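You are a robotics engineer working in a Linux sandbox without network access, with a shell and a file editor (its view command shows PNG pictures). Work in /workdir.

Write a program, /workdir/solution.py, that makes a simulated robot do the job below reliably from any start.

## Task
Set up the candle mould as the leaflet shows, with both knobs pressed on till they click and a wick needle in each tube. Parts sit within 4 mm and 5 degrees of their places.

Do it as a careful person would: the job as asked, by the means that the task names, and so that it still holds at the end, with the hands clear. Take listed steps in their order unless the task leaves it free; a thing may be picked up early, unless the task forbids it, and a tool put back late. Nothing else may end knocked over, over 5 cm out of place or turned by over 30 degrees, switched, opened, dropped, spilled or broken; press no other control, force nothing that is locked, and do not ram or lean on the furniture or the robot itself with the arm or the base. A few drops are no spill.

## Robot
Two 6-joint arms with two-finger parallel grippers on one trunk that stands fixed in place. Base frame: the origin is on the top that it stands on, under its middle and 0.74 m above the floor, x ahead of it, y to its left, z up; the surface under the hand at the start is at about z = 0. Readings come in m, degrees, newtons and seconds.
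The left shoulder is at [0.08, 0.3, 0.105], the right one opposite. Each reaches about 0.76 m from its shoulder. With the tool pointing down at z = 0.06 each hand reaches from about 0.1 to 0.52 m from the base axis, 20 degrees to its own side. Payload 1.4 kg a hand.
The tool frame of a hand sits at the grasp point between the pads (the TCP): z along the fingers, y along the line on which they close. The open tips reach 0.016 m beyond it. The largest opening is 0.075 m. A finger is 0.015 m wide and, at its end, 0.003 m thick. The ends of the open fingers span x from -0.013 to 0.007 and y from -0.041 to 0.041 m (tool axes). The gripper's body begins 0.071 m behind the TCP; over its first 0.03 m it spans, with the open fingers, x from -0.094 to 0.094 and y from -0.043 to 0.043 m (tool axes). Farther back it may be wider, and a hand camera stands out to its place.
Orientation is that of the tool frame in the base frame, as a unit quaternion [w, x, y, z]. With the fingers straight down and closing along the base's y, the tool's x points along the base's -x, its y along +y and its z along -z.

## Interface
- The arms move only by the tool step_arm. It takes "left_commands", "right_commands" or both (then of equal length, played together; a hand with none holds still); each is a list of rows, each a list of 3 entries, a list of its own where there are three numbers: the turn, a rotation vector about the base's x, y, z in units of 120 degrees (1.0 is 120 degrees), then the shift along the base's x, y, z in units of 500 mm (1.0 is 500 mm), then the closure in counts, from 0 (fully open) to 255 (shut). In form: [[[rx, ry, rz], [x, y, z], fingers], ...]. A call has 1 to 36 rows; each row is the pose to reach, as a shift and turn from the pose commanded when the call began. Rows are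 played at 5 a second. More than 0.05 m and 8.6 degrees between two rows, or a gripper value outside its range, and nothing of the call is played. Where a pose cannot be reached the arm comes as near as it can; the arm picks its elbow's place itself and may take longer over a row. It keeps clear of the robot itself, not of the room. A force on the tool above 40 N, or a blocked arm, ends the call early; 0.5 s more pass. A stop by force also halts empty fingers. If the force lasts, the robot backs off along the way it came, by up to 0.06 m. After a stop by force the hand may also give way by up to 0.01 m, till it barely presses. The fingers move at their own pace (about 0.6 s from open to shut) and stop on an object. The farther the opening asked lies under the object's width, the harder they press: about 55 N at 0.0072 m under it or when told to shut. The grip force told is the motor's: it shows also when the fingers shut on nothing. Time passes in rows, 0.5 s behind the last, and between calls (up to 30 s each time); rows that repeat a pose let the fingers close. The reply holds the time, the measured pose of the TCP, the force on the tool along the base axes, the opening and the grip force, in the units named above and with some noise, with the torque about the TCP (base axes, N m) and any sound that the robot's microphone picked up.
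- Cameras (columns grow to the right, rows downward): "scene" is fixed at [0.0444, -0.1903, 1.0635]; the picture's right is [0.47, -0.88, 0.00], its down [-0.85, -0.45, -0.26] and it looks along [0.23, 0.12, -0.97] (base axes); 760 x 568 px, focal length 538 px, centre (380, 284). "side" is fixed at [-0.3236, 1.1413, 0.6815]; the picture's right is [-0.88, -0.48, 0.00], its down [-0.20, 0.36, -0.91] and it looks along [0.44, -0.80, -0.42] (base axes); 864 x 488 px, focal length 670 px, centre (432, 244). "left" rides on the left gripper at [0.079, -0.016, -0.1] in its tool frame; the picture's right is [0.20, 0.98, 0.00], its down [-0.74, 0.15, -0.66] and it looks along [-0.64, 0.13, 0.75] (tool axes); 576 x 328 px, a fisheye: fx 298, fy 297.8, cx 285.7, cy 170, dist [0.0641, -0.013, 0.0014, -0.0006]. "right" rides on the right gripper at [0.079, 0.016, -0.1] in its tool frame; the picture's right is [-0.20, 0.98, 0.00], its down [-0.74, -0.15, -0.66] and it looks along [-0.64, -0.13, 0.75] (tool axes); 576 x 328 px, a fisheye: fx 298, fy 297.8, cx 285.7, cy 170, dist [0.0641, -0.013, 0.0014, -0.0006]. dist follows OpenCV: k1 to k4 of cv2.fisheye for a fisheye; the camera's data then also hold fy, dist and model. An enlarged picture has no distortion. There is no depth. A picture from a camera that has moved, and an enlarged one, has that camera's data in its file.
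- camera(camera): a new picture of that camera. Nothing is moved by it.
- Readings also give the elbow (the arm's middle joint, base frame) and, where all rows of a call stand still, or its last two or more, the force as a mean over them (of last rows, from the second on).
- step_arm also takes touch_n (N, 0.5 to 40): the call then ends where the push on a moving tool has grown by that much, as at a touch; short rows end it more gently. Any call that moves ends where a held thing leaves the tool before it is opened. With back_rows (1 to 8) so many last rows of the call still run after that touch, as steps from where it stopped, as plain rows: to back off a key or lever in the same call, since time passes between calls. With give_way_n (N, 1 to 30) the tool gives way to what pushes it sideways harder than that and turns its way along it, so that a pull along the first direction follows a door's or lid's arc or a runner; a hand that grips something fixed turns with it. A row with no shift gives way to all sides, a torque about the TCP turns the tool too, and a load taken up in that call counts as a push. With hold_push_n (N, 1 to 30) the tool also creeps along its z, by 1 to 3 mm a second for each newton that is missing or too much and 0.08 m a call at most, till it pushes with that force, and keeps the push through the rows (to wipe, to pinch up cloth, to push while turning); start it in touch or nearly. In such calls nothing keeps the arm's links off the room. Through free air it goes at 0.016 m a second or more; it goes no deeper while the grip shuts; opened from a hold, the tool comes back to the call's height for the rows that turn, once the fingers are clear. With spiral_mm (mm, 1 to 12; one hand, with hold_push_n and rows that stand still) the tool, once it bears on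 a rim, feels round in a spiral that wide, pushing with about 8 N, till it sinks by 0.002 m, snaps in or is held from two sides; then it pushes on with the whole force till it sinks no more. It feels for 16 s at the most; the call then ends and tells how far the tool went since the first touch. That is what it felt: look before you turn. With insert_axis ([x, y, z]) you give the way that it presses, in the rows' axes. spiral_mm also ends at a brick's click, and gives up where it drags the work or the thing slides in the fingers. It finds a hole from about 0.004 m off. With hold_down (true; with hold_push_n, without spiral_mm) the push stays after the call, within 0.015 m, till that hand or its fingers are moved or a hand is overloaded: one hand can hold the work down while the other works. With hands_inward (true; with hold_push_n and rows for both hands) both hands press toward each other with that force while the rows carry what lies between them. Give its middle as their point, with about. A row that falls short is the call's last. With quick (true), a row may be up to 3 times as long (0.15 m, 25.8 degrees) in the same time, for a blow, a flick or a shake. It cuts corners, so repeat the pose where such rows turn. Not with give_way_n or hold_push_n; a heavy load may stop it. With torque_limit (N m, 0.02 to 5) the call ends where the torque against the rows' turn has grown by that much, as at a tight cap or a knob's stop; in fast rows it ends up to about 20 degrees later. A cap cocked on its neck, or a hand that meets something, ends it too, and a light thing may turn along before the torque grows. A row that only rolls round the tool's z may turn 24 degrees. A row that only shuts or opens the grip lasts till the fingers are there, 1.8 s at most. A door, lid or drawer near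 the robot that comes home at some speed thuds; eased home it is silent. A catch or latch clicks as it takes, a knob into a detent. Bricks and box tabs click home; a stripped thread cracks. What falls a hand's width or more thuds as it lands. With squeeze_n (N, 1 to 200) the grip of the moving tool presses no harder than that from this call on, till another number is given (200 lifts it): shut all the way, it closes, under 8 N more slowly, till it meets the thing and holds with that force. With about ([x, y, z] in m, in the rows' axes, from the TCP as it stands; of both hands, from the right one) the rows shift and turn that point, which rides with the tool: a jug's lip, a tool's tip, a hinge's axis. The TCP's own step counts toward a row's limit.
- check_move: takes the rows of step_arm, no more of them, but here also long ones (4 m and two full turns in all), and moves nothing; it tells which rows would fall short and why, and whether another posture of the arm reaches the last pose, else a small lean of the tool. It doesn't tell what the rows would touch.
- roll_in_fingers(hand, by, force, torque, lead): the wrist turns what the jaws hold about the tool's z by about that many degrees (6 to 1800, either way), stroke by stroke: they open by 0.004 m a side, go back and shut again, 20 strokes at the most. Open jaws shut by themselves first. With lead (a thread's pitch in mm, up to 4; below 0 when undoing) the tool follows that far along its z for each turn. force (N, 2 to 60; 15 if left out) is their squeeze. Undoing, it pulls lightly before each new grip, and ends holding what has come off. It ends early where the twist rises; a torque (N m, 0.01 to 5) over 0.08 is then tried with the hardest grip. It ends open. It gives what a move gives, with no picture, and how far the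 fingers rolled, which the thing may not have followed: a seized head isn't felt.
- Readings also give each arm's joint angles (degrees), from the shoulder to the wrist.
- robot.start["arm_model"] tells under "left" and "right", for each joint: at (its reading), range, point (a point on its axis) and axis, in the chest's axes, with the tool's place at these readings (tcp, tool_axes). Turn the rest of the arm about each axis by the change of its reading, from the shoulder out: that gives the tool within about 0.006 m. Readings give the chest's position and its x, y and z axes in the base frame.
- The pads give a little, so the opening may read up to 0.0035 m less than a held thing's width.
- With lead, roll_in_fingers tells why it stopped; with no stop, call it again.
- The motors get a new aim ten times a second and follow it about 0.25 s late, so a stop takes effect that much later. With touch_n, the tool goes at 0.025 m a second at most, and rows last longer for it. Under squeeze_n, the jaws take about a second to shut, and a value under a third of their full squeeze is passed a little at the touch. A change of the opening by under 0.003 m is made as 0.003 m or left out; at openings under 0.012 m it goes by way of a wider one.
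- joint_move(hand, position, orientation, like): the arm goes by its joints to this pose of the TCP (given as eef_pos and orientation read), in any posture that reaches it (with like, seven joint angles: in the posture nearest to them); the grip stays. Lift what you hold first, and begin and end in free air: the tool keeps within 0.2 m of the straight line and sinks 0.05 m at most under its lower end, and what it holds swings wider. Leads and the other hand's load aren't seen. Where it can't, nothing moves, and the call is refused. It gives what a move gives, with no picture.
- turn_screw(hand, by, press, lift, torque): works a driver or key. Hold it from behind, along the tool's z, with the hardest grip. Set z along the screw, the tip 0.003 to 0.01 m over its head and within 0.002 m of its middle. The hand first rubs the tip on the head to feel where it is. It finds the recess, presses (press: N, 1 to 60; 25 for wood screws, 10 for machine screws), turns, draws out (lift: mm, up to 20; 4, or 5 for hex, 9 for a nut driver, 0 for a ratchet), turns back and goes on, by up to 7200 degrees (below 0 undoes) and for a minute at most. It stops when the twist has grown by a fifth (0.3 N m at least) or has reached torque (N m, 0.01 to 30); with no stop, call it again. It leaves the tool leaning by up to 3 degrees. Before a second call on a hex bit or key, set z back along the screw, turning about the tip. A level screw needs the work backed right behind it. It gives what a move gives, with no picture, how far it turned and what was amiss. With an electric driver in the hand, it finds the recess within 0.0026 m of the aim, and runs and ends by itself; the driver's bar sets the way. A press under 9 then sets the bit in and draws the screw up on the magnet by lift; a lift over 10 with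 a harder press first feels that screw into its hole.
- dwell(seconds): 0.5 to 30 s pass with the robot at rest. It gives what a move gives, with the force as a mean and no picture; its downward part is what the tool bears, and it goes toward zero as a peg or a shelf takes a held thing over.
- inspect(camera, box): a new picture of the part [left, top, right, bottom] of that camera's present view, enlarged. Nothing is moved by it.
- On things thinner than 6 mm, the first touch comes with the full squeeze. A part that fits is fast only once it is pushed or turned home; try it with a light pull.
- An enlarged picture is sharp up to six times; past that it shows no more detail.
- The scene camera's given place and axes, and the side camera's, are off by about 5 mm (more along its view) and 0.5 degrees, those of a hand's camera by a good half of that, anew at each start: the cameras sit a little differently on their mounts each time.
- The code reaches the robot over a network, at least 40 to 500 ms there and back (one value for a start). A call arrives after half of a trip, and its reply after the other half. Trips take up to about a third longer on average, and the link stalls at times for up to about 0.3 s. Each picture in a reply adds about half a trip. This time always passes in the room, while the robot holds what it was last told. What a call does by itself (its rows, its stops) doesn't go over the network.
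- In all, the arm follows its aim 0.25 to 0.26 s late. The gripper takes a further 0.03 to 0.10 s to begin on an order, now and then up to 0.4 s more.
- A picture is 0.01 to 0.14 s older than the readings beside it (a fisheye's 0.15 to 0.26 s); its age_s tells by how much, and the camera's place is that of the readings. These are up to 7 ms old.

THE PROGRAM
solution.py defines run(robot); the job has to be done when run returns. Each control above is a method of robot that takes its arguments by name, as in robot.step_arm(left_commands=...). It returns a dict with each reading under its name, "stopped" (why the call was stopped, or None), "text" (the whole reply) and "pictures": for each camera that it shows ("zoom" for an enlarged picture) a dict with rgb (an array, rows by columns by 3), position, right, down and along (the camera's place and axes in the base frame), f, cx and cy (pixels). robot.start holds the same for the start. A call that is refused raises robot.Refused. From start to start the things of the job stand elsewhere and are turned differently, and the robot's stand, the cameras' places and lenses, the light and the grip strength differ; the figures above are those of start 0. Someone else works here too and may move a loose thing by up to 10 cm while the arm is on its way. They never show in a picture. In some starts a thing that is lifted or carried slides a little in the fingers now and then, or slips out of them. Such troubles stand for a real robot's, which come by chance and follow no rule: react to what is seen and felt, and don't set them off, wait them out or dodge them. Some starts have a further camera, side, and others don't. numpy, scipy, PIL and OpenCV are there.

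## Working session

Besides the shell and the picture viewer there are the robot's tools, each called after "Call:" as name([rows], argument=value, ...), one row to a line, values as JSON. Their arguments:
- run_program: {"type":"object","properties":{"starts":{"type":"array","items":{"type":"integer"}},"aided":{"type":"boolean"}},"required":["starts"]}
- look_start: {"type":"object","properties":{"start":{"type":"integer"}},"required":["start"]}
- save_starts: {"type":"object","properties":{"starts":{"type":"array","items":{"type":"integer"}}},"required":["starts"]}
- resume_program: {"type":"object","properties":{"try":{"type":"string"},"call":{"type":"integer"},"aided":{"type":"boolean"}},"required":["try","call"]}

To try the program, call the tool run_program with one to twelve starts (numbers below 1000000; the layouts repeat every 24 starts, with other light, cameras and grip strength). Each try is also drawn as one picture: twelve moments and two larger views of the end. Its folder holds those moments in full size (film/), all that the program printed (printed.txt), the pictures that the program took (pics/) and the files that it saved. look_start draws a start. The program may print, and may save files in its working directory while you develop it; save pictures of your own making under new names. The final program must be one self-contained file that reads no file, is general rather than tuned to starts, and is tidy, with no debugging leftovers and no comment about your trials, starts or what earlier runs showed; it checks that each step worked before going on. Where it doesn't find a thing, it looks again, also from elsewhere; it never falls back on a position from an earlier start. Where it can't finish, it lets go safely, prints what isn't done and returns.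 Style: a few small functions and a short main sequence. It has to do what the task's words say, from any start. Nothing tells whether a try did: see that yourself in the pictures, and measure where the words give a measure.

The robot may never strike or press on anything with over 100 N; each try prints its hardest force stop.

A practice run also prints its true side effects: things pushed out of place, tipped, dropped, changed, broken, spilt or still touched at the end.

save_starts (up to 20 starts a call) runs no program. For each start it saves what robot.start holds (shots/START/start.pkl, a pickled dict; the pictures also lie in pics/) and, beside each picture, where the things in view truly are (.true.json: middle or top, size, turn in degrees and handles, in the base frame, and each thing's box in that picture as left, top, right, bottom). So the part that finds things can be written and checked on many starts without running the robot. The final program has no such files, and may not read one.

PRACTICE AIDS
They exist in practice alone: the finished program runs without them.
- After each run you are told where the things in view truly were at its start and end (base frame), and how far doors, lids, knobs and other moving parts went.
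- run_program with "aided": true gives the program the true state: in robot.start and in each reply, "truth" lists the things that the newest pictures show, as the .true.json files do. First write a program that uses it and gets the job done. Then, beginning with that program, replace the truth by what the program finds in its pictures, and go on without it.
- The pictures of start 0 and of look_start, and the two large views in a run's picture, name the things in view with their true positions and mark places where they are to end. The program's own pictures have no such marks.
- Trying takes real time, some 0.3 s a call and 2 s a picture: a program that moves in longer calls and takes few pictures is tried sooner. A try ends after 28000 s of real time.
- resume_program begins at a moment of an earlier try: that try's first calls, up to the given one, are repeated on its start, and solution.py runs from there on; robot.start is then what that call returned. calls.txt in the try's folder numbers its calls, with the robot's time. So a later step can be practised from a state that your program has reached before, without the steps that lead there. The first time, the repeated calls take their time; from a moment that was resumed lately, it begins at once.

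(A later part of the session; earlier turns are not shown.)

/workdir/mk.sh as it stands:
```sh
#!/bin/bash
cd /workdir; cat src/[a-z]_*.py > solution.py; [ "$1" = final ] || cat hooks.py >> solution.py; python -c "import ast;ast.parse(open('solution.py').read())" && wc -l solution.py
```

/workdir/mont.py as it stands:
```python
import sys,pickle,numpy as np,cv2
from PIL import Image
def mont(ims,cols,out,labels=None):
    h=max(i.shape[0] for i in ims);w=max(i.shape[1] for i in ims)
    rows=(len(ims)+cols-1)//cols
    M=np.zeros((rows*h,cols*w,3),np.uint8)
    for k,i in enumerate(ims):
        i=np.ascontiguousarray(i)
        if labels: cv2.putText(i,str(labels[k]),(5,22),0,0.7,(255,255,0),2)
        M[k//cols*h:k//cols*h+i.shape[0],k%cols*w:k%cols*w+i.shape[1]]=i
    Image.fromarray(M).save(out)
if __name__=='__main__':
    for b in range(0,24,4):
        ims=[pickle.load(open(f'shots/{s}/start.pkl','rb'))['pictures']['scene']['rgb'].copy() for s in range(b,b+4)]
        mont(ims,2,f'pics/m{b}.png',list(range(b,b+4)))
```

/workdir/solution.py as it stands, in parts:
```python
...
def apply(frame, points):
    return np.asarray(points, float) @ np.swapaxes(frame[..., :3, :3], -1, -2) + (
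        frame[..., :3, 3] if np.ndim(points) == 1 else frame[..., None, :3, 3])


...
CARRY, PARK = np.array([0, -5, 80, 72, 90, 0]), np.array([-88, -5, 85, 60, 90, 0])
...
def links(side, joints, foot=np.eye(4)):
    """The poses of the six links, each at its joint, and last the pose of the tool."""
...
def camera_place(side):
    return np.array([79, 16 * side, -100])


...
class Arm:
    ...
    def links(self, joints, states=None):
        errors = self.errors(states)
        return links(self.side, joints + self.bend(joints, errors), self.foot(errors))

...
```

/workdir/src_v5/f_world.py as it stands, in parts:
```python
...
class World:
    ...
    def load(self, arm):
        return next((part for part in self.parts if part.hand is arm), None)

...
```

```bash
cd /workdir; cat src/i_job.py; cat hooks.py
```

```text
# ---------------------------------------------------------------- handling a part

def best_opening(world, arm, part, tool, spare):
    """The opening, of those that leave so much to spare round the part, that keeps the most room on both sides."""
    width, frames = GRIPS[part.name].width, shift(z=np.arange(0, LIFT, 10)) @ tool
    return width + max(spare, key=lambda more: min(more / 2, clearance(
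        world.things(arm, part), frames, hand_balls(arm.side, width + more), 15, -1e3).min()))


def grips(arm, part):
    return GRIPS[part.name].least_gap < arm.gap < GRIPS[part.name].width + 2


def sight(world, part, move):
    """Comes down over the part, looking where it truly lies till it lies still. Gives the pose for the grip."""
    arm, relative = move.arm, inverse(move.start.frame) @ move.tool
    holds = Holds([], move.start, world.things(part, *world.arms))
    travel_to(world, arm, shift(z=LIFT) @ move.tool)
    part.expect_resting(part.frame())
    for height in [LIFT] + 8 * [22]:
        before = part.thing()
        arm.glide(shift(z=height) @ before.frame @ relative, 20)
        if not world.confirm(arm, part):
            world.give_up(part)
            world.glance(arm)
            raise Trouble(f'the {part.name} is not where it was')
        planned, now = holds.rate(arm, np.array([move.tool, part.frame() @ relative]))
        if now > planned + 6 or part.offset(move.start)[1] > 15:
            raise Trouble(f'the {part.name} does not lie as planned')
        if height < LIFT and part.offset(before)[0] < 1.5:
            break
        if height < LIFT:
            part.expect_resting(part.frame())
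    return part.frame() @ relative


def take(world, part, move):
    """Grips the part."""
    arm = move.arm
    arm.set_fingers(best_opening(world, arm, part, move.tool, (6, 8, 11, 14, 18, 24)))
    tool = sight(world, part, move)
    try:
        arm.settle(shift(z=22) @ tool, 1.5, 3)
        if arm.glide(tool, 6, strain=12):
            arm.settle(tool, 1, 2)
        elif arm.miss(tool) > 4.5:
            raise Trouble(f'the fingers did not get round the {part.name}')
        arm.set_fingers(0)
        if not grips(arm, part):
            raise Trouble(f'the fingers missed the {part.name}')
    except Trouble:
        arm.failures.append(tool)
        raise
    off = (inverse(arm.tool()) @ tool)[:3, 3]
    part.expect_in_hand(shift(off[0], 0, off[2]) @ inverse(move.grip), arm)


def line_up(world, part, goal, height, within):
    """Brings the held part to a pose, with its points of that height so near, looking again after each correction."""
    arm, ends = part.hand, np.array([[0, PEG_Y, 0], [0, -PEG_Y, 0]] if part.name == 'plate' else [height * Z])
    tool = goal @ inverse(part.own_frame())
    if not arm.glide(tool, 10, strain=14) and arm.miss(tool) > 4:
        raise Trouble(f'the {part.name} is held up')
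    for _ in range(5):
        world.check_load(part)
        tool, points = goal @ inverse(part.own_frame()), apply(part.own_frame(), ends)
        if arm.miss(tool, points) < within:
            return
        arm.settle(tool, 0.8 * within, 5, points)


def slide_down(arm, seat, slack):
    """Lets the tool down to the height of its seat, and tells whether it got that near. If not, it wiggles."""
    for push in (7, 12, 12):
        arm.rise(seat - push - arm.tool()[2, 3], 4, 0, 12)
        if arm.tool()[2, 3] < seat + slack:
            return True
        angles = np.arange(13) * np.pi / 3
        arm.follow(arm.solve(shift(4 * np.cos(angles), 4 * np.sin(angles), -7) @ arm.tool())[0], 0)
    return False


def press(arm):
    """Pushes straight down, harder and harder, till something clicks; without a click, it tries a light pull."""
    rest, arm.sounds = arm.aim, ''
    for depth in range(5, 100, 5):
        arm.command(joints_for(arm.side, shift(z=-depth) @ links(arm.side, rest)[6])[0][None])
        clicked = 'snap' in arm.sounds or 'click' in arm.sounds
        if clicked or length(arm.force) > 34:
            break
    arm.command(steps_between(arm.side, arm.aim, rest, 15))
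    loose, arm.sounds = not clicked and arm.rise(10, 4, 0.7, 16), ''
    if loose:
        raise Trouble('the knob did not click')


def lower(world, part, goal, gates):
    """Lines the held part up at each of the heights over its goal, and lets it down there."""
    arm = part.hand
    world.check_load(part)
    for gate in gates:
        line_up(world, part, shift(z=gate) @ goal, gates[0] - gate, 1 if gate == gates[-1] else 2)
    tool = goal @ inverse(part.own_frame())
    arm.glide(shift(z=gates[-1] - 12 if gates else 4) @ tool, 2.5 if gates else 10, 0.5, 12)
    if not slide_down(arm, tool[2, 3], 6 if part.name == 'knob' else 4):
        raise Trouble(f'the {part.name} did not go down')


def release(world, part, frame, slot):
    """Lets go of the part, which should now rest at that pose, and takes the hand up."""
    arm = part.hand
    part.expect_resting(frame)
    part.slot = slot
    arm.set_fingers(best_opening(world, arm, part, arm.tool(), (8, 11, 14)))
    arm.rise(22, 8)
    arm.rise(LIFT - 22, 20)


def let_go(world, arm):
    """Lowers what the hand still holds till it rests on something, opens the hand and takes it up."""
    if part := world.load(arm):
        if grips(arm, part):
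            arm.rise(-arm.tool()[2, 3], 8, 0, 12)
            part.expect_resting(part.frame())
        else:
            part.lose()
    if not arm.opening:
        arm.set_fingers(arm.gap + 12)
    arm.rise(np.clip(200 - arm.tool()[2, 3], 0, 40), 8)


def put(world, part, target):
    """Carries the held part to the target, lets go there and looks how it has come to rest.

    A level hand would press a knob askew; it only sets the knob on its peg, to be taken anew from above.
    """
    arm, slot = part.hand, target if target in world.slots else None
    world.check_load(part)
    holds = Holds([arm], target, world.things(part, *world.arms), held=inverse(part.own_frame()))
    if holds.cheapest > 2 * TOO_DEAR:
        raise Trouble(f'the {part.name} cannot be set down as it is held')
    tool = holds.tools[0, 0]
    goal, gates = tool @ part.own_frame(), GATES[part.name] if slot else []
    if part.name == 'knob' and tool[2, 2] > -0.6:
        slot = None
    fast = slot and part.name == 'knob'
    travel_to(world, arm, shift(z=holds.rise) @ tool)
    try:
        lower(world, part, goal, gates)
        if fast:
            press(arm)
    except Trouble:
        arm.failures.append(tool)
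        if not arm.rise(max(tool[2, 3] + holds.rise - arm.tool()[2, 3], 0), 6, 0.7, 20):
            let_go(world, arm)
        raise
    release(world, part, goal, slot)
    if not fast and not world.confirm(arm, part):
        raise Trouble(f'the {part.name} is not seen where it was put')
    if slot and not part.sits_in(slot):
        part.slot = None
        raise Trouble(f'the {part.name} does not sit right')


def spot_aside(world, part):
    """A free place on the table where the part can be set down as it is held."""
    things = world.things(part, *world.arms) + world.slots
    options = [Holds([part.hand], spot, things, held=inverse(part.own_frame())) for spot in free_spots(part.name, things)]
    if not options:
        raise Trouble('there is no free place')
    return min(options, key=lambda holds: holds.cheapest).thing


def carry(world, part, move):
    """Makes one move. A knob that is on its peg is only pressed; a part that does not go in is set aside."""
    arm, target = move.arm, move.target
    park(world, [other for other in world.arms if other is not arm])
    take(world, part, move)
    world.tried.append(target)
    if part.name == 'knob' and target in world.slots and part.sits_in(target):
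        press(arm)
        return release(world, part, target.frame, target)
    if not arm.glide(pose(move.way_out) @ arm.tool()):
        arm.failures.append(move.tool)
        raise Trouble(f'the {part.name} does not come free')
    for attempt in range(5):
        try:
            return put(world, part, target if attempt < 3 else spot_aside(world, part))
        except Trouble as trouble:
            if not part.hand or not grips(arm, part) or attempt == 4:
                raise
            print(trouble)


# ---------------------------------------------------------------- the job

PATIENCE = 10  # so many moves and troubles in a row may pass without one more part coming home


def move_aside(world, part):
    things = world.things(part, *world.arms)
    take_holds = Holds(world.arms, part.thing(), things)
    slot = next(slot for slot in world.open_slots() if slot.name == part.name)
    return detour(take_holds, Holds(world.arms, slot, world.fixtures + world.leaflet + world.stand), things + world.slots)


def move_home(world, parts, slot):
    """The part that is easiest to take to the slot, and the move that takes it there or first to a better place."""
    options = []
    for part in parts:
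        things = world.things(part, *world.arms)
        options.append((Holds(world.arms, part.thing(), things), Holds(world.arms, slot, things), part))
    take_holds, put_holds, part = min(options, key=lambda pair: min(Move(*pair[:2]).cost, pair[0].cheapest + 2 * DEAR))
    move = Move(take_holds, put_holds)
    if move.cost > take_holds.cheapest + put_holds.cheapest + DEAR:
        other = detour(take_holds, put_holds, take_holds.things + world.slots)
        if other and other.cost + 2 < move.cost:
            return part, other
    return part, move


def distance(part, thing):
    return clearance([thing], part.frame(), part.model.balls(), 150, -1e3)


def shut_in(world, part, slot):
    """Whether the part lies in the slot's way or would be much harder to take once the slot is filled."""
    if part.name == slot.name or distance(part, slot) > 100:
        return False
    things = world.things(part, *world.arms)
    now, later = (Holds(world.arms, part.thing(), others).cheapest for others in (things, things + [slot]))
    return now < TOO_DEAR and (distance(part, slot) < 5 or later > now + DEAR)


def next_move(world, slot):
    """The part to move next so as to fill the slot, and its move."""
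    if not world.loose(slot.name):
        search_by_hand(world, slot.name)
    for part in world.loose():
        if shut_in(world, part, slot) and (move := move_aside(world, part)):
            return part, move
    parts = world.loose(slot.name)
    wanted, move = move_home(world, [part for part in parts if distance(part, slot) < 0] or parts, slot)
    if move.cost < 2 * TOO_DEAR:
        return wanted, move
    for part in sorted(world.loose(), key=lambda part: distance(part, wanted.thing())):
        if part is not wanted and distance(part, wanted.thing()) < 60 and (move := move_aside(world, part)):
            return part, move
    for part in parts:
        world.give_up(part)
    raise Trouble(f'there is no way to hold the {slot.name}')


def recover(world):
    """Frees the hands and finds out how things stand."""
    for arm in world.arms:
        let_go(world, arm)
    look_round(world)


def heed_pops(world):
    """After a pop, no knob counts as fast."""
    for arm in world.arms:
        for part in world.parts:
            if part.name == 'knob' and 'pop' in arm.sounds:
                part.slot = None
        arm.sounds = ''


def assemble(world):
    """Fills the slots in their order. It looks round after each trouble and at the end."""
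    troubled, patience, fewest = False, PATIENCE, len(STEPS)
    while patience:
        try:
            heed_pops(world)
            if troubled or not world.open_slots():
                recover(world)
            if not world.open_slots():
                return
            troubled = False
            carry(world, *next_move(world, world.open_slots()[0]))
        except Trouble as trouble:
            print(trouble)
            troubled = True
        patience = PATIENCE if len(world.open_slots()) < fewest else patience - 1
        fewest = min(fewest, len(world.open_slots()))


def run(robot):
    world = World(robot)
    try:
        prepare(world)
        assemble(world)
    except Trouble as trouble:
        print(trouble)
    for arm in world.arms:
        with suppress(Trouble):
            let_go(world, arm)
        with suppress(Trouble):
            park(world, [arm])
    missing = [slot.name for slot in world.open_slots()] if world.slots else KIT
    print('Not in place: ' + ', '.join(missing) if missing else 'The candle mould is set up.')


# ======================= development hooks
import time as _time, traceback as _tb, os as _os
from PIL import Image as _Image
np.set_printoptions(precision=1, suppress=True, linewidth=220)
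_S = dict(n=0, truth={}, world=None, t0=_time.time(), depth=0, last=None)
_KIND = {'rack plate': 'plate', 'black knob': 'knob', 'thick mould tube': 'thick tube', 'slim mould tube': 'slim tube', 'red wick needle': 'red needle', 'blue wick needle': 'blue needle'}
_LOG = open('log.txt', 'w')
def _log(*a): print('  ' * _S['depth'] + ' '.join(str(x) for x in a), file=_LOG, flush=True)
class _Robot:
    def __init__(s, r): s.r = r; s.start = r.start; s.Refused = r.Refused; s.calls = 0
    def __getattr__(s, k):
        def f(**kw):
            o = getattr(s.r, k)(**kw); s.calls += 1
            if o.get('truth'): _watch(o['truth']); _S['last'] = o['truth']
            if _S.get('tape') is not None: _S['tape'].append(_packed(o))
            extra = [l for l in o['text'].split('\n') if any(w in l for w in ('reach', 'sound', 'heard', 'click', 'thud', 'spiral', 'push'))]
            if 'hold_push_n' in kw: _log(o['text'], list(o))
            if o.get('stopped') or extra: _log('!! call', s.calls, k, o.get('stopped'), extra)
            return o
        return f
def _packed(o):
    return dict(o, pictures={k: dict(p, rgb=cv2.imencode('.png', p['rgb'])[1]) for k, p in o.get('pictures', {}).items()})
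def _watch(T):
    w = _S['world']; busy = {p.name for p in w.parts if p.hand} if w else set()
    for t in T:
        key = t.get('id', t['name']); c = np.array(t['centre']) * 1000; olds = _S['truth'].setdefault(t['name'], [])
        if olds and _KIND.get(t['name']) not in busy and min(length(c - o) for o in olds) > 1.9 and len(olds) >= (2 if t['name'] in _KIND and 'plate' not in t['name'] else 1):
            _log('** new place', t['name'], c, 'tilt', t.get('tilt'), 'nearest old %.0f' % min(length(c - o) for o in olds))
        if not olds or min(length(c - o) for o in olds) > 1.9: olds.append(c)
def _state(w):
    return dict(mean=w.belief.mean, spread=w.belief.spread, origin=w.origin, leaflet=[t.frame for t in w.leaflet], shift=_S.get('shift'),
                tried=[w.slots.index(s) for s in w.tried if s in w.slots], misses=[(t.name, t.frame) for t in w.misses],
                arms=[{k: getattr(a, k) for k in ('joints', 'lead', 'drag', 'opening', 'gap', 'aim', 'failures')} for a in w.arms],
                parts=[dict({k: getattr(p, k, None) for k in ('known', 'rest', 'room', 'pivot')}, slot=p.slot and w.slots.index(p.slot), hand=p.hand and w.arms.index(p.hand)) for p in w.parts])
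def _taped(name):
    f = getattr(World, name)
    def g(w, *a):
        import pickle
        d = dict(name=name, state=_state(w), n=_S['n'] + 1, args=[('part', w.parts.index(x)) if isinstance(x, Part) else ('arm', w.arms.index(x)) if isinstance(x, Arm) else ('', x) for x in a])
        _S['tape'] = []
        try: return f(w, *a)
        finally: pickle.dump(dict(d, tape=_S['tape']), open('d%03d.pkl' % d['n'], 'wb')); _S['tape'] = None
    setattr(World, name, g)
for _n in ('confirm', 'check_load', 'scene_picture', 'glance'): _taped(_n)
def _true_err(part):
    T = _S['last']
    if not T or 'shift' not in _S: return ''
    m = apply(_S['shift'], part.thing().middle); c = [t for t in T if _KIND.get(t['name']) == part.name]
    if not c: return ''
    t = min(c, key=lambda t: length(np.array(t['centre']) * 1000 - m))
    return 'err %s true %s yaw %s tilt %s' % (m - np.array(t['centre']) * 1000, apply(inverse(_S['shift'] @ _S['world'].origin), np.array(t['centre']) * 1000), t['yaw'], t['tilt'])
def _say(a):
    if isinstance(a, Part): return a.name + str(apply(inverse(_S['world'].origin), a.thing().middle).round()) if a.known else a.name
    if isinstance(a, Arm): return a.name
    if isinstance(a, Thing): return 'to' + str(apply(inverse(_S['world'].origin), a.middle).round())
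    if isinstance(a, Move): return 'move(%s cost %.1f lean %.0f at %s)' % (a.arm.name, a.cost, np.degrees(np.arctan2(-a.grip[:2, 2].sum(), -a.grip[2, 2])), a.grip[:3, 3]) + _say(a.target)
    if isinstance(a, (str, int, float)): return '%.4g' % a if isinstance(a, float) else str(a)
    return ''
def _trace(name, owner=None):
    f = getattr(owner, name) if owner else globals()[name]
    def g(*a, **k):
        _log('>', name, *[_say(x) for x in a], 'call', _S['robot'].calls, 't%.0f' % (_time.time() - _S['t0'])); _S['depth'] += 1
        try:
            r = f(*a, **k)
            if isinstance(r, Move): _log('=', _say(r))
            elif r is not None and name in ('press', 'slide_down'): _log('=', r, 'z %.1f' % a[0].tool()[2, 3])
            return r
        except Trouble as e: _log('TROUBLE', e); raise
        finally: _S['depth'] -= 1
    setattr(owner, name, g) if owner else globals().__setitem__(name, g)
for _n in TRACE if 'TRACE' in globals() else ('calibrate', 'take', 'put', 'move_home', 'move_aside', 'detour', 'line_up', 'lower', 'slide_down', 'let_go', 'press', 'release', 'look_round', 'search_by_hand', 'spot_aside', 'carry'):
    if _n in globals(): _trace(_n)
_trace('survey', World)
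_Fit = Fit
class Fit(_Fit):
    def __init__(s, *a, **k): _Fit.__init__(s, *a, **k); _S['fit'] = s
def _draw(view, fit):
    im = view.__dict__.setdefault('_im', view.rgb.copy())
    if '_n' not in view.__dict__: _S['n'] += 1; view._n = _S['n']
    if hasattr(fit, 'found') and len(fit.found) == len(fit.edges.points):
        for p, ok in zip(fit.edges.view.project(fit.edges.points), fit.found):
            cv2.circle(im, tuple(np.round(p * 16).astype(int).tolist()), 13, (0, 255, 0) if ok else (255, 0, 255), -1, cv2.LINE_AA, 4)
    _Image.fromarray(im).save('v%03d.jpg' % view._n, quality=88)
    return view._n
def _seen(name):
    f = getattr(World, name)
    def g(w, *a, **k):
        view = next(x for x in a if isinstance(x, View)); part = a[0] if isinstance(a[0], Part) else None
        before = [x.tool() for x in w.arms]; p0 = part.frame() if part else None
        r = f(w, *a, **k); fit = _S['fit']; n = _draw(view, fit)
        d = max((twist_between(b, x.tool()) for b, x in zip(before, w.arms)), key=length)
        if part: d = twist_between(p0 @ pose(part.model.middle), part.frame() @ pose(part.model.middle))
        _log('v%d' % n, name[4:], part.name if part else '', 'ok' if r else 'FAIL', 'q%.2f' % fit.quality, 'len%.0f' % fit.seen, 'moved', d[:3], np.degrees(d[3:]), _true_err(part) if part else '')
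        return r
    setattr(World, name, g)
for _n in ('see_fixtures', 'see_part', 'see_fingers'): _seen(_n)
_ff = World.find_fixtures
def _find_fixtures(w, view):
    _ff(w, view); _S['world'] = w; T = _S['robot'].start.get('truth')
    if T and w.fixtures:
        sl = np.mean([t['centre'] for t in _S['last'] if t['name'].startswith('slim')], 0) * 1000
        _S['shift'] = shift(sl[0] + 21, sl[1] - 260, 0) @ inverse(w.origin)
World.find_fixtures = _find_fixtures
_glide = Arm.glide
def _g(a, goal, *x, **k):
    s = twist_between(a.tool(), goal); r = _glide(a, goal, *x, **k); d = twist_between(goal, a.tool())
    _log('glide' if r else 'glide held', s[:3], 'off', d[:3], np.degrees(d[3:]), 'F', a.force, 'gap %.1f' % a.gap, 'lead %.1f' % abs(a.lead).max(), 'call', _S['robot'].calls); return r
Arm.glide = _g
_settle = Arm.settle
def _s(a, goal, within, tries, *x):
    c = _S['robot'].calls; m = a.miss(goal, *x); _settle(a, goal, within, tries, *x)
    _log('settle %.1f -> %.1f in %d' % (m, a.miss(goal, *x), _S['robot'].calls - c))
Arm.settle = _s
_cmd = Arm.command
def _c(a, aims, **k):
    r = _cmd(a, aims, **k)
    if _tb.extract_stack()[-2].name not in ('follow', 'press'):
        _log('cmd', _tb.extract_stack()[-2].name, 'lag', (links(a.side, a.joints)[6] - links(a.side, a.aim)[6])[:3, 3], 'z %.1f' % a.tool()[2, 3], 'F', a.force, 'gap %.1f' % a.gap, 'call', _S['robot'].calls)
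    return r
Arm.command = _c
_run = run
def run(robot):
    _S['robot'] = _Robot(robot)
    try: _run(_S['robot'])
    except Exception: _log(_tb.format_exc()); print(_tb.format_exc()[-400:])
    _log('end t%.0f' % (_time.time() - _S['t0']))
_rv = World.review
def _r(w, view):
    k = [p for p in w.parts if p.known]; r = _rv(w, view)
    if [p for p in k if not p.known]: _log('lost', [p.name for p in k if not p.known])
    if r and w.leaflet: _log('leaflet gone')
    return r
World.review = _r
_BLIND = open('/workdir/blind.txt').read().split(',') if _os.path.exists('/workdir/blind.txt') else []
_seek = World.seek
def _sk(w, part, search, cameras):
    if not (search.view.size[0] > 1000 and part.name in _BLIND): _seek(w, part, search, cameras)
World.seek = _sk
_trace('glance', World)
if _os.path.exists('/workdir/resume.txt'):
    def prepare(w):
        import pickle
        S = pickle.load(open(open('/workdir/resume.txt').read().strip(), 'rb'))['state']; _S['world'] = w
        if S.get('shift') is not None: _S['shift'] = S['shift']
        w.belief.mean, w.belief.spread, w.origin = S['mean'], S['spread'], S['origin']
        w.fixtures = [Thing(k, w.origin) for k in FIXTURES]; w.slots = [Thing(k, w.origin @ shift(0, y, z)) for k, y, z in STEPS]
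        w.leaflet = [Thing('leaflet', f) for f in S['leaflet']]; w.tried = [w.slots[k] for k in S['tried']]; w.misses = [Thing(*m) for m in S['misses']]
        for a, s in zip(w.arms, S['arms']): a.__dict__.update(s)
        for p, s in zip(w.parts, S['parts']):
            p.__dict__.update(s); p.slot = None if s['slot'] is None else w.slots[s['slot']]; p.hand = None if s['hand'] is None else w.arms[s['hand']]
        w.robot.start = w.robot.camera(camera='scene')
        look_round(w)
```

```bash
cd /workdir; cp -r src src_v6; export OMP_NUM_THREADS=1 OPENBLAS_NUM_THREADS=1; ./mk.sh final; python - <<'E'
import numpy as np
from solution import *
np.set_printoptions(precision=2,suppress=True)
for yaw in (0,25,50):
    f=links(1,CARRY+[yaw,0,0,0,0,0])[6]; print(yaw,f[:3,3],f[:3,2],apply(f,camera_place(1)))
    f=links(-1,CARRY+[yaw,0,0,0,0,0])[6]; print(yaw,f[:3,3],f[:3,2],apply(f,camera_place(-1)))
E
awk 'length>120{print FILENAME": "FNR": "length}' src/*.py; ls runs | tail -5
```

```text
1779 solution.py
0 [ 372.09 -300.    263.86] [ 0.54  0.   -0.84] [ 251.37 -284.    304.71]
0 [372.09 300.   263.86] [ 0.54  0.   -0.84] [251.37 284.   304.71]
25 [ 342.85 -168.11  263.86] [ 0.49  0.23 -0.84] [ 226.68 -204.62  304.71]
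25 [342.85 168.11 263.86] [ 0.49 -0.23 -0.84] [226.68 204.62 304.71]
50 [260.61 -60.93 263.86] [ 0.35  0.42 -0.84] [ 170.75 -143.12  304.71]
50 [260.61  60.93 263.86] [ 0.35 -0.42 -0.84] [170.75 143.12 304.71]
src/b_vision.py: 99: 121
src/d_search.py: 95: 121
src/e_arm.py: 86: 122
src/f_world.py: 79: 124
src/f_world.py: 163: 121
src/h_travel.py: 43: 121
src/i_job.py: 170: 122
src/i_job.py: 206: 122
030_start87
030_start88
030_start89
031_start58
032_start58
```

```bash
cd /workdir; for r in 024_start17 025_start37 027_start61 030_start85 030_start89; do echo == $r; ./lg.sh $r "candle|leaflet gone" 4 200; done; cat lg.sh
```

```text
== 024_start17
** new place candle mould leaflet [590 172 133] tilt 0 nearest old 2
> put knob[184 -250 72] to[0 -108 102]
v24 knob ok q0.94 len145 moved [0 0.4 -0.3] [0 -0.1 -0 ] err [-0.4 -0.1 0.9] true [184 -249 71] yaw 30.0 tilt 0
> lower knob[0 -109 155]
== 025_start37
** new place candle mould leaflet [578 166 133] tilt 0 nearest old 2
> put redN[218 -322 68] to[0 -24 97]
v73 fixtures FAIL q0.00 len0 moved [0 0 0] [0 0 0] 
v73 redN ok q0.76 len419 moved [-0.1 0.1 1.1] [-0.9 0.5 0.6] err [-0.2 1.8 -0 ] true [218 -324 69] yaw 146.0 tilt 81
== 027_start61
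** new place candle mould leaflet [579 166 133] tilt 0 nearest old 3
> put redN[218 -323 67] to[0 -24 97]
v105 fixtures FAIL q0.00 len0 moved [0 0 0] [0 0 0] 
v105 redN ok q0.79 len431 moved [-0.5 -0 -0.3] [-0.2 0.3 -0.6] err [1.1 1.3 -0.7] true [216 -324 67] yaw 145.0 tilt 80
== 030_start85
** new place candle mould leaflet [579 166 133] tilt 0 nearest old 3
** new place red wickN [496 -175 13] tilt 85 nearest old 2
> put redN[216 -322 66] to[0 24 97]
v69 fixtures FAIL q0.00 len0 moved [0 0 0] [0 0 0] 
== 030_start89
** new place candle mould leaflet [590 172 133] tilt 0 nearest old 2
** new place candle mould leaflet [592 174 133] tilt 0 nearest old 3
> put knob[184 -250 72] to[0 -108 102]
v23 knob ok q0.93 len142 moved [0.3 -0.2 0 ] [-0 0.1 -0 ] err [-0.7 -0.3 1 ] true [185 -249 71] yaw 31.0 tilt 0
#!/bin/bash
# lg.sh RUN_startN from-pattern nlines width [skip]: compact log view
awk "/$2/{f=1} f" /workdir/runs/$1/log.txt | grep -v "fixtures  ok\|^ *settle\|^ *cmd\|^ *glide \[" | sed 's/^ *//; s/  */ /g; s/ call [0-9]* t[0-9]*$//; s/\[ /[/g; s/\. / /g; s/\.\]/]/g; s/ needle/N/g; s/ part / /' | cut -c1-${4:-150} | tail -n +${5:-1} | head -${3:-60}
```

```bash
cd /workdir; for r in 030_start89 030_start85; do echo == $r; grep -n "candle" runs/$r/log.txt; grep -n "^> carry\|^> calib\|^> look" runs/$r/log.txt | cut -c1-150; done; grep -i "leaflet" runs/030_start89/*.txt | head -5; ls runs/030_start89 | head -20; ls runs/030_start89/film
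```

```text
== 030_start89
114:    ** new place candle mould leaflet [590. 172. 133.] tilt 0 nearest old 2
115:    ** new place candle mould leaflet [592. 174. 133.] tilt 0 nearest old 3
1:> look_round  call 2 t3
15:> calibrate  left call 6 t187
24:> calibrate  right call 21 t214
34:> carry  plate[-196. -214.    6.] move(left cost 2.8 lean 20 at [-0.   6.8 19.9])to[ 0.  0. 81.] call 37 t264
69:> carry  knob[-197.   -5.   15.] move(left cost 0.7 lean 20 at [ 4.6  0.  27.8])to[  0. 108. 102.] call 90 t327
104:> carry  knob[ 183. -250.   15.] move(right cost 0.7 lean 20 at [ 4.6  0.  27.8])to[   0. -108.  102.] call 146 t395
141:> carry  thick tube[169. 307.  15.] move(left cost 7.1 lean 80 at [ 12.2   0.  109.1])to[ 0. 24. 69.] call 206 t459
181:> carry  thick tube[-55. -38.  16.] move(left cost 7.8 lean 80 at [ 12.2   0.  102.1])to[  0. -24.  69.] call 273 t509
226:> carry  slim tube[-21. 228.  67.] move(left cost 0.4 lean 30 at [  3.7   0.  111.5])to[ 0. 69. 69.] call 345 t579
271:> carry  slim tube[-21. 292.  67.] move(left cost 0.4 lean 30 at [  3.7   0.  111.5])to[  0. -69.  69.] call 415 t661
313:> carry  red needle[ 101. -398.   10.] move(right cost 2.1 lean 90 at [ 8.  0. 99.])to[ 0. 24. 97.] call 481 t717
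361:> carry  red needle[ -57. -170.   14.] move(left cost 2.3 lean 80 at [ 11.2   0.  100.9])to[  0. -24.  97.] call 555 t778
400:> carry  blue needle[  16. -230.   61.] move(left cost 1.0 lean 30 at [  7.2   0.  109.5])to[ 0. 69. 97.] call 618 t834
439:> carry  blue needle[  16. -295.   61.] move(left cost 1.2 lean 40 at [  8.6   0.  108.1])to[  0. -69.  97.] call 675 t881
481:> look_round  call 731 t924
== 030_start85
380:    ** new place candle mould leaflet [579. 166. 133.] tilt 0 nearest old 3
1:> look_round  call 2 t3
15:> calibrate  left call 6 t213
24:> calibrate  right call 21 t233
34:> carry  plate[135. -11.   6.] move(left cost 1.8 lean -0 at [-0.  2. 19.])to[ 0.  0. 81.] call 38 t286
75:> carry  thick tube[-65. 165.  41.] move(left cost 6.3 lean 80 at [ 12.2   0.  109.1])to[110.  98.  16.] call 92 t387
88:> look_round  call 104 t398
92:> carry  knob[-123. -299.   15.] move(left cost 0.5 lean 10 at [ 3.4  0.  28.5])to[  0. 108. 102.] call 110 t446
127:> carry  knob[-124. -143.   15.] move(left cost 0.5 lean 10 at [ 3.4  0.  28.5])to[   0. -108.  102.] call 166 t499
165:> carry  thick tube[-57. 171.  16.] move(left cost 24.1 lean 80 at [  8.2   0.  101.4])to[ 0. 24. 69.] call 227 t554
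207:> carry  thick tube[-56. 171.  16.] move(left cost 27.0 lean 80 at [ 12.2   0.  109.1])to[  0. -24.  69.] call 296 t616
222:> look_round  call 311 t638
226:> carry  thick tube[-101.  304.   15.] move(left cost 1.5 lean 70 at [  8.2   0.  109.9])to[  0. -24.  69.] call 317 t660
268:> carry  slim tube[-21. 229.  67.] move(left cost 0.4 lean 30 at [  3.7   0.  111.5])to[ 0. 69. 69.] call 386 t739
307:> carry  slim tube[-21. 292.  67.] move(left cost 0.3 lean 20 at [  3.2   0.  105.1])to[  0. -69.  69.] call 447 t804
349:> carry  red needle[ -35. -387.   11.] move(right cost 2.0 lean 60 at [ 12.7   0.  106. ])to[ 0. 24. 97.] call 511 t858
366:> look_round  call 534 t873
370:> carry  red needle[ 216. -325.   11.] move(right cost 4.5 lean 90 at [13.5  0.  99. ])to[ 0. 24. 97.] call 540 t891
414:> carry  red needle[ -35. -387.   11.] move(right cost 3.4 lean -60 at [ -8.5   0.  108.2])to[  0. -24.  97.] call 607 t936
464:> look_round  call 678 t998
468:> carry  blue needle[  15. -230.   62.] move(left cost 1.0 lean 30 at [  7.2   0.  109.5])to[ 0. 69. 97.] call 685 t1017
511:> carry  blue needle[  15. -294.   62.] move(right cost 0.9 lean 30 at [  7.2   0.  109.5])to[  0. -69.  97.] call 746 t1065
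559:> look_round  call 818 t1120
runs/030_start89/log.txt:    ** new place candle mould leaflet [590. 172. 133.] tilt 0 nearest old 2
runs/030_start89/log.txt:    ** new place candle mould leaflet [592. 174. 133.] tilt 0 nearest old 3
calls.txt
d001.pkl
d010.pkl
d011.pkl
d012.pkl
d013.pkl
d014.pkl
d015.pkl
d016.pkl
d017.pkl
d018.pkl
d019.pkl
d020.pkl
d021.pkl
d022.pkl
d023.pkl
d024.pkl
d025.pkl
d026.pkl
d027.pkl
00_0s.png
01_52s.png
02_92s.png
03_133s.png
04_168s.png
05_235s.png
06_300s.png
07_423s.png
08_530s.png
09_655s.png
10_895s.png
11_950s.png
```

```bash
cd /workdir; sed -n 104,122p runs/030_start89/log.txt | cut -c1-220; echo; sed -n 370,386p runs/030_start85/log.txt | cut -c1-220; python - <<'E'
import json,glob
for s in (13,17):
    for f in glob.glob(f'shots/{s}/pics/*scene.true.json'):
        d=json.load(open(f)); d=d if isinstance(d,list) else d.get('things',d)
        for t in d:
            if 'leaf' in t['name']: print(s,t)
E
ls runs/030_start89/film/ runs/030_start89/*.png
```

```text
> carry  knob[ 183. -250.   15.] move(right cost 0.7 lean 20 at [ 4.6  0.  27.8])to[   0. -108.  102.] call 146 t395
  > take  knob[ 183. -250.   15.] move(right cost 0.7 lean 20 at [ 4.6  0.  27.8])to[   0. -108.  102.] call 148 t398
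    cmd set_fingers lag [-1.4  0.  -0.5] z 250.0 F [0.8 0.  0.6] gap 50.0 call 149
    glide [ 1.  -0.4  1. ] off [-1.5  0.2  0.4] [-0.1  0.1 -0.2] F [-0.6 -0.4  0. ] gap 50.0 lead 1.1 call 152
    v21 fixtures  ok q0.52 len206 moved [-0.3  0.6 -1.5] [0.1 0.2 0.1] 
    v21 part knob ok q0.99 len229 moved [ 0.1 -0.2  0.6] [-0.  -0.1  0. ] err [-0.2 -0.2  0.4] true [ 183. -250.   15.] yaw 30.0 tilt 0
    glide [  1.9  -0.9 -31.2] off [0.3 0.9 0.6] [ 0.2 -0.4 -0. ] F [2.5 2.1 0.6] gap 50.0 lead 0.8 call 156
    v22 fixtures  ok q0.46 len215 moved [-0.1  0.4  0.3] [ 0. -0.  0.] 
    v22 part knob ok q0.99 len218 moved [ 0.1 -0.3 -0.1] [-0. -0. -0.] err [-0.1 -0.2  0.5] true [ 183. -250.   15.] yaw 30.0 tilt 0
    settle 1.0 -> 1.0 in 0
    ** new place candle mould leaflet [590. 172. 133.] tilt 0 nearest old 2
    ** new place candle mould leaflet [592. 174. 133.] tilt 0 nearest old 3
    glide [  0.2  -1.  -22.2] off [-0.5 -0.7  1.4] [ 0.1 -0.1 -0. ] F [-2.  -1.6 -0.6] gap 50.0 lead 0.9 call 162
    settle 1.0 -> 0.7 in 1
    cmd set_fingers lag [ 0.9  2.1 10.7] z 29.7 F [2. 0. 3.] gap 24.5 call 164
  glide [ 0.  0. 55.] off [ 0.8 -0.1  1.4] [ 0.2 -0.3 -0. ] F [-1.9 -2.2 -0.7] gap 24.5 lead 1.0 call 169
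  > put  knob[ 184. -250.   72.] to[   0. -108.  102.] call 169 t411
    v23 fixtures  ok q0.50 len167 moved [-0.1  0.5 -0.1] [ 0.1 -0.   0.1] 
    v23 part knob ok q0.93 len142 moved [ 0.3 -0.2  0. ] [-0.   0.1 -0. ] err [-0.7 -0.3  1. ] true [ 185. -249.   71.] yaw 31.0 tilt 0

> carry  red needle[ 216. -325.   11.] move(right cost 4.5 lean 90 at [13.5  0.  99. ])to[ 0. 24. 97.] call 540 t891
  > take  red needle[ 216. -325.   11.] move(right cost 4.5 lean 90 at [13.5  0.  99. ])to[ 0. 24. 97.] call 540 t891
    cmd set_fingers lag [-0.1 -0.2  0.2] z 246.0 F [-0.2  0.7 -0.8] gap 39.0 call 541
    glide [-2.7  6.8  0.1] off [ 1.1 -0.4 -0.4] [ 0.5  0.1 -0.2] F [-0.4 -0.4 -0.3] gap 39.0 lead 0.8 call 544
    v67 fixtures  FAIL q0.00 len0 moved [0. 0. 0.] [0. 0. 0.] 
    v67 part red needle ok q0.87 len480 moved [-0.6  1.6 -0.7] [-0.4  0.4 -0.5] err [-1.2  0.5 -1. ] true [ 217. -324.   11.] yaw 146.0 tilt 80
    glide [ -1.3   2.2 -34.3] off [-0.6 -1.2  1.8] [-0.  -0.3 -0.1] F [2.2 1.9 0.7] gap 39.0 lead 0.9 call 548
    v68 fixtures  FAIL q0.00 len0 moved [0. 0. 0.] [0. 0. 0.] 
    v68 part red needle ok q0.86 len497 moved [ 0.3  0.1 -0.3] [-0.1  0.1 -0. ] err [-0.9  0.6 -1.3] true [ 217. -324.   11.] yaw 146.0 tilt 80
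    settle 2.2 -> 1.4 in 3
    ** new place candle mould leaflet [579. 166. 133.] tilt 0 nearest old 3
    glide [ -0.1  -1.3 -22.4] off [-0.4 -0.3 -0.3] [ 0.  -0.   0.1] F [-0.4 -0.7  0.6] gap 39.0 lead 0.8 call 558
    settle 0.6 -> 0.6 in 0
    ** new place red wick needle [ 496. -175.   13.] tilt 85 nearest old 2
    cmd set_fingers lag [ 0.6 -2.7  3.1] z 27.4 F [0.6 0.1 1.8] gap 14.3 call 559
  glide [ 0.  0. 55.] off [0.8 0.9 2.1] [ 0.2 -0.6 -0. ] F [ 0.3 -0.3 -0.4] gap 14.3 lead 1.1 call 564
  > put  red needle[ 216. -322.   66.] to[ 0. 24. 97.] call 564 t905
13 {'name': 'candle mould leaflet', 'centre': [0.577, 0.164, 0.133], 'size': [0.42, 0.193, 0.265], 'yaw': -89.0, 'tilt': 0, 'foot_top_z': [0.0, 0.265], 'box': [156, 230, 310, 489]}
17 {'name': 'candle mould leaflet', 'centre': [0.588, 0.171, 0.133], 'size': [0.42, 0.193, 0.265], 'yaw': -100.0, 'tilt': 0, 'foot_top_z': [0.0, 0.265], 'box': [240, 258, 347, 493]}
runs/030_start89/film.png

runs/030_start89/film/:
00_0s.png
01_52s.png
02_92s.png
03_133s.png
04_168s.png
05_235s.png
06_300s.png
07_423s.png
08_530s.png
09_655s.png
10_895s.png
11_950s.png
```

```bash
cd /workdir; export OMP_NUM_THREADS=1 OPENBLAS_NUM_THREADS=1; cat rp.py; cat vw.py
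```

```text
"""offline replay of dumped looks"""
import glob,pickle,json,numpy as np,cv2
from dev import *
load(globals())
class Fake:
    Refused=ValueError
    def __init__(s,start,tape): s.start=start; s.tape=list(tape)
    def _next(s,**k):
        o=s.tape.pop(0); return dict(o,pictures={k:dict(p,rgb=cv2.imdecode(p['rgb'],1)) for k,p in o['pictures'].items()})
    dwell=inspect=camera=_next
START=pickle.load(open('/workdir/shots/0/start.pkl','rb'))
def restore(path):
    d=pickle.load(open(path,'rb'));S=d['state'];w=World(Fake(START,d['tape']))
    n=len(S['mean']);w.belief.mean[:n]=S['mean'];w.belief.spread[:n,:n]=S['spread']
    if S['origin'] is not None:
        w.origin=S['origin'];w.fixtures=[Thing(k,w.origin) for k in FIXTURES];w.slots=[Thing(k,w.origin@shift(0,y,z)) for k,y,z in STEPS]
    w.leaflet=[Thing('leaflet',f) for f in S['leaflet']];w.tried=[w.slots[k] for k in S['tried']];w.misses=[Thing(*m) for m in S['misses']]
    for a,s in zip(w.arms,S['arms']): a.__dict__.update(s)
    for p,s in zip(w.parts,S['parts']):
        p.__dict__.update(s);p.slot=None if s['slot'] is None else w.slots[s['slot']];p.hand=None if s['hand'] is None else w.arms[s['hand']]
    args=[w.parts[x] if k=='part' else w.arms[x] if k=='arm' else x for k,x in d['args']]
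    T={}
    for o in d['tape']:
        for t in o.get('truth') or []: T[(t['name'],tuple(t['centre']))]=t
    true=[t.at(inverse(S['shift'])@shift(-1,0,0)@t.frame) for t in true_things(globals(),list(T.values()))] if S.get('shift') is not None else []
    return d['name'],w,args,true
def dumps(pattern): return sorted(glob.glob('/workdir/runs/%s/d*.pkl'%pattern))
def nearest(true,thing):
    c=[t for t in true if t.name==thing.name]
    return min(c,key=lambda t:length(t.middle-thing.middle)) if c else None
def crop(view,thing,img=None,size=330,pad=1.5):
    p=view.project(thing.outline(view.eye,5)[0]);c=(p.min(0)+p.max(0))/2;h=max(np.ptp(p,axis=0).max()*pad/2,40);k=size/2/h
    return cv2.warpAffine(view.rgb if img is None else img,np.array([[k,0,size/2-k*c[0]],[0,k,size/2-k*c[1]]]),(size,size),flags=cv2.INTER_CUBIC),lambda q:(q-c)*k+size/2
def overlay(view,thing,fit,**k):
    im,m=crop(view,thing,**k)
    if hasattr(fit,'found') and len(fit.found)==len(fit.edges.points):
        for p,ok in zip(m(view.project(fit.edges.points)),fit.found): cv2.circle(im,tuple(np.round(p*16).astype(int).tolist()),14,(0,255,0) if ok else (255,0,255),-1,cv2.LINE_AA,4)
    return im
import sys,glob,numpy as np
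from PIL import Image
from mont import mont
d=glob.glob('/workdir/runs/%s*'%sys.argv[1])[0];n=sys.argv[2:]
mont([np.array(Image.open('%s/v%03d.jpg'%(d,int(k)))) for k in n],min(len(n),3 if len(n)!=4 else 2),'/workdir/pics/v.png',n)
```

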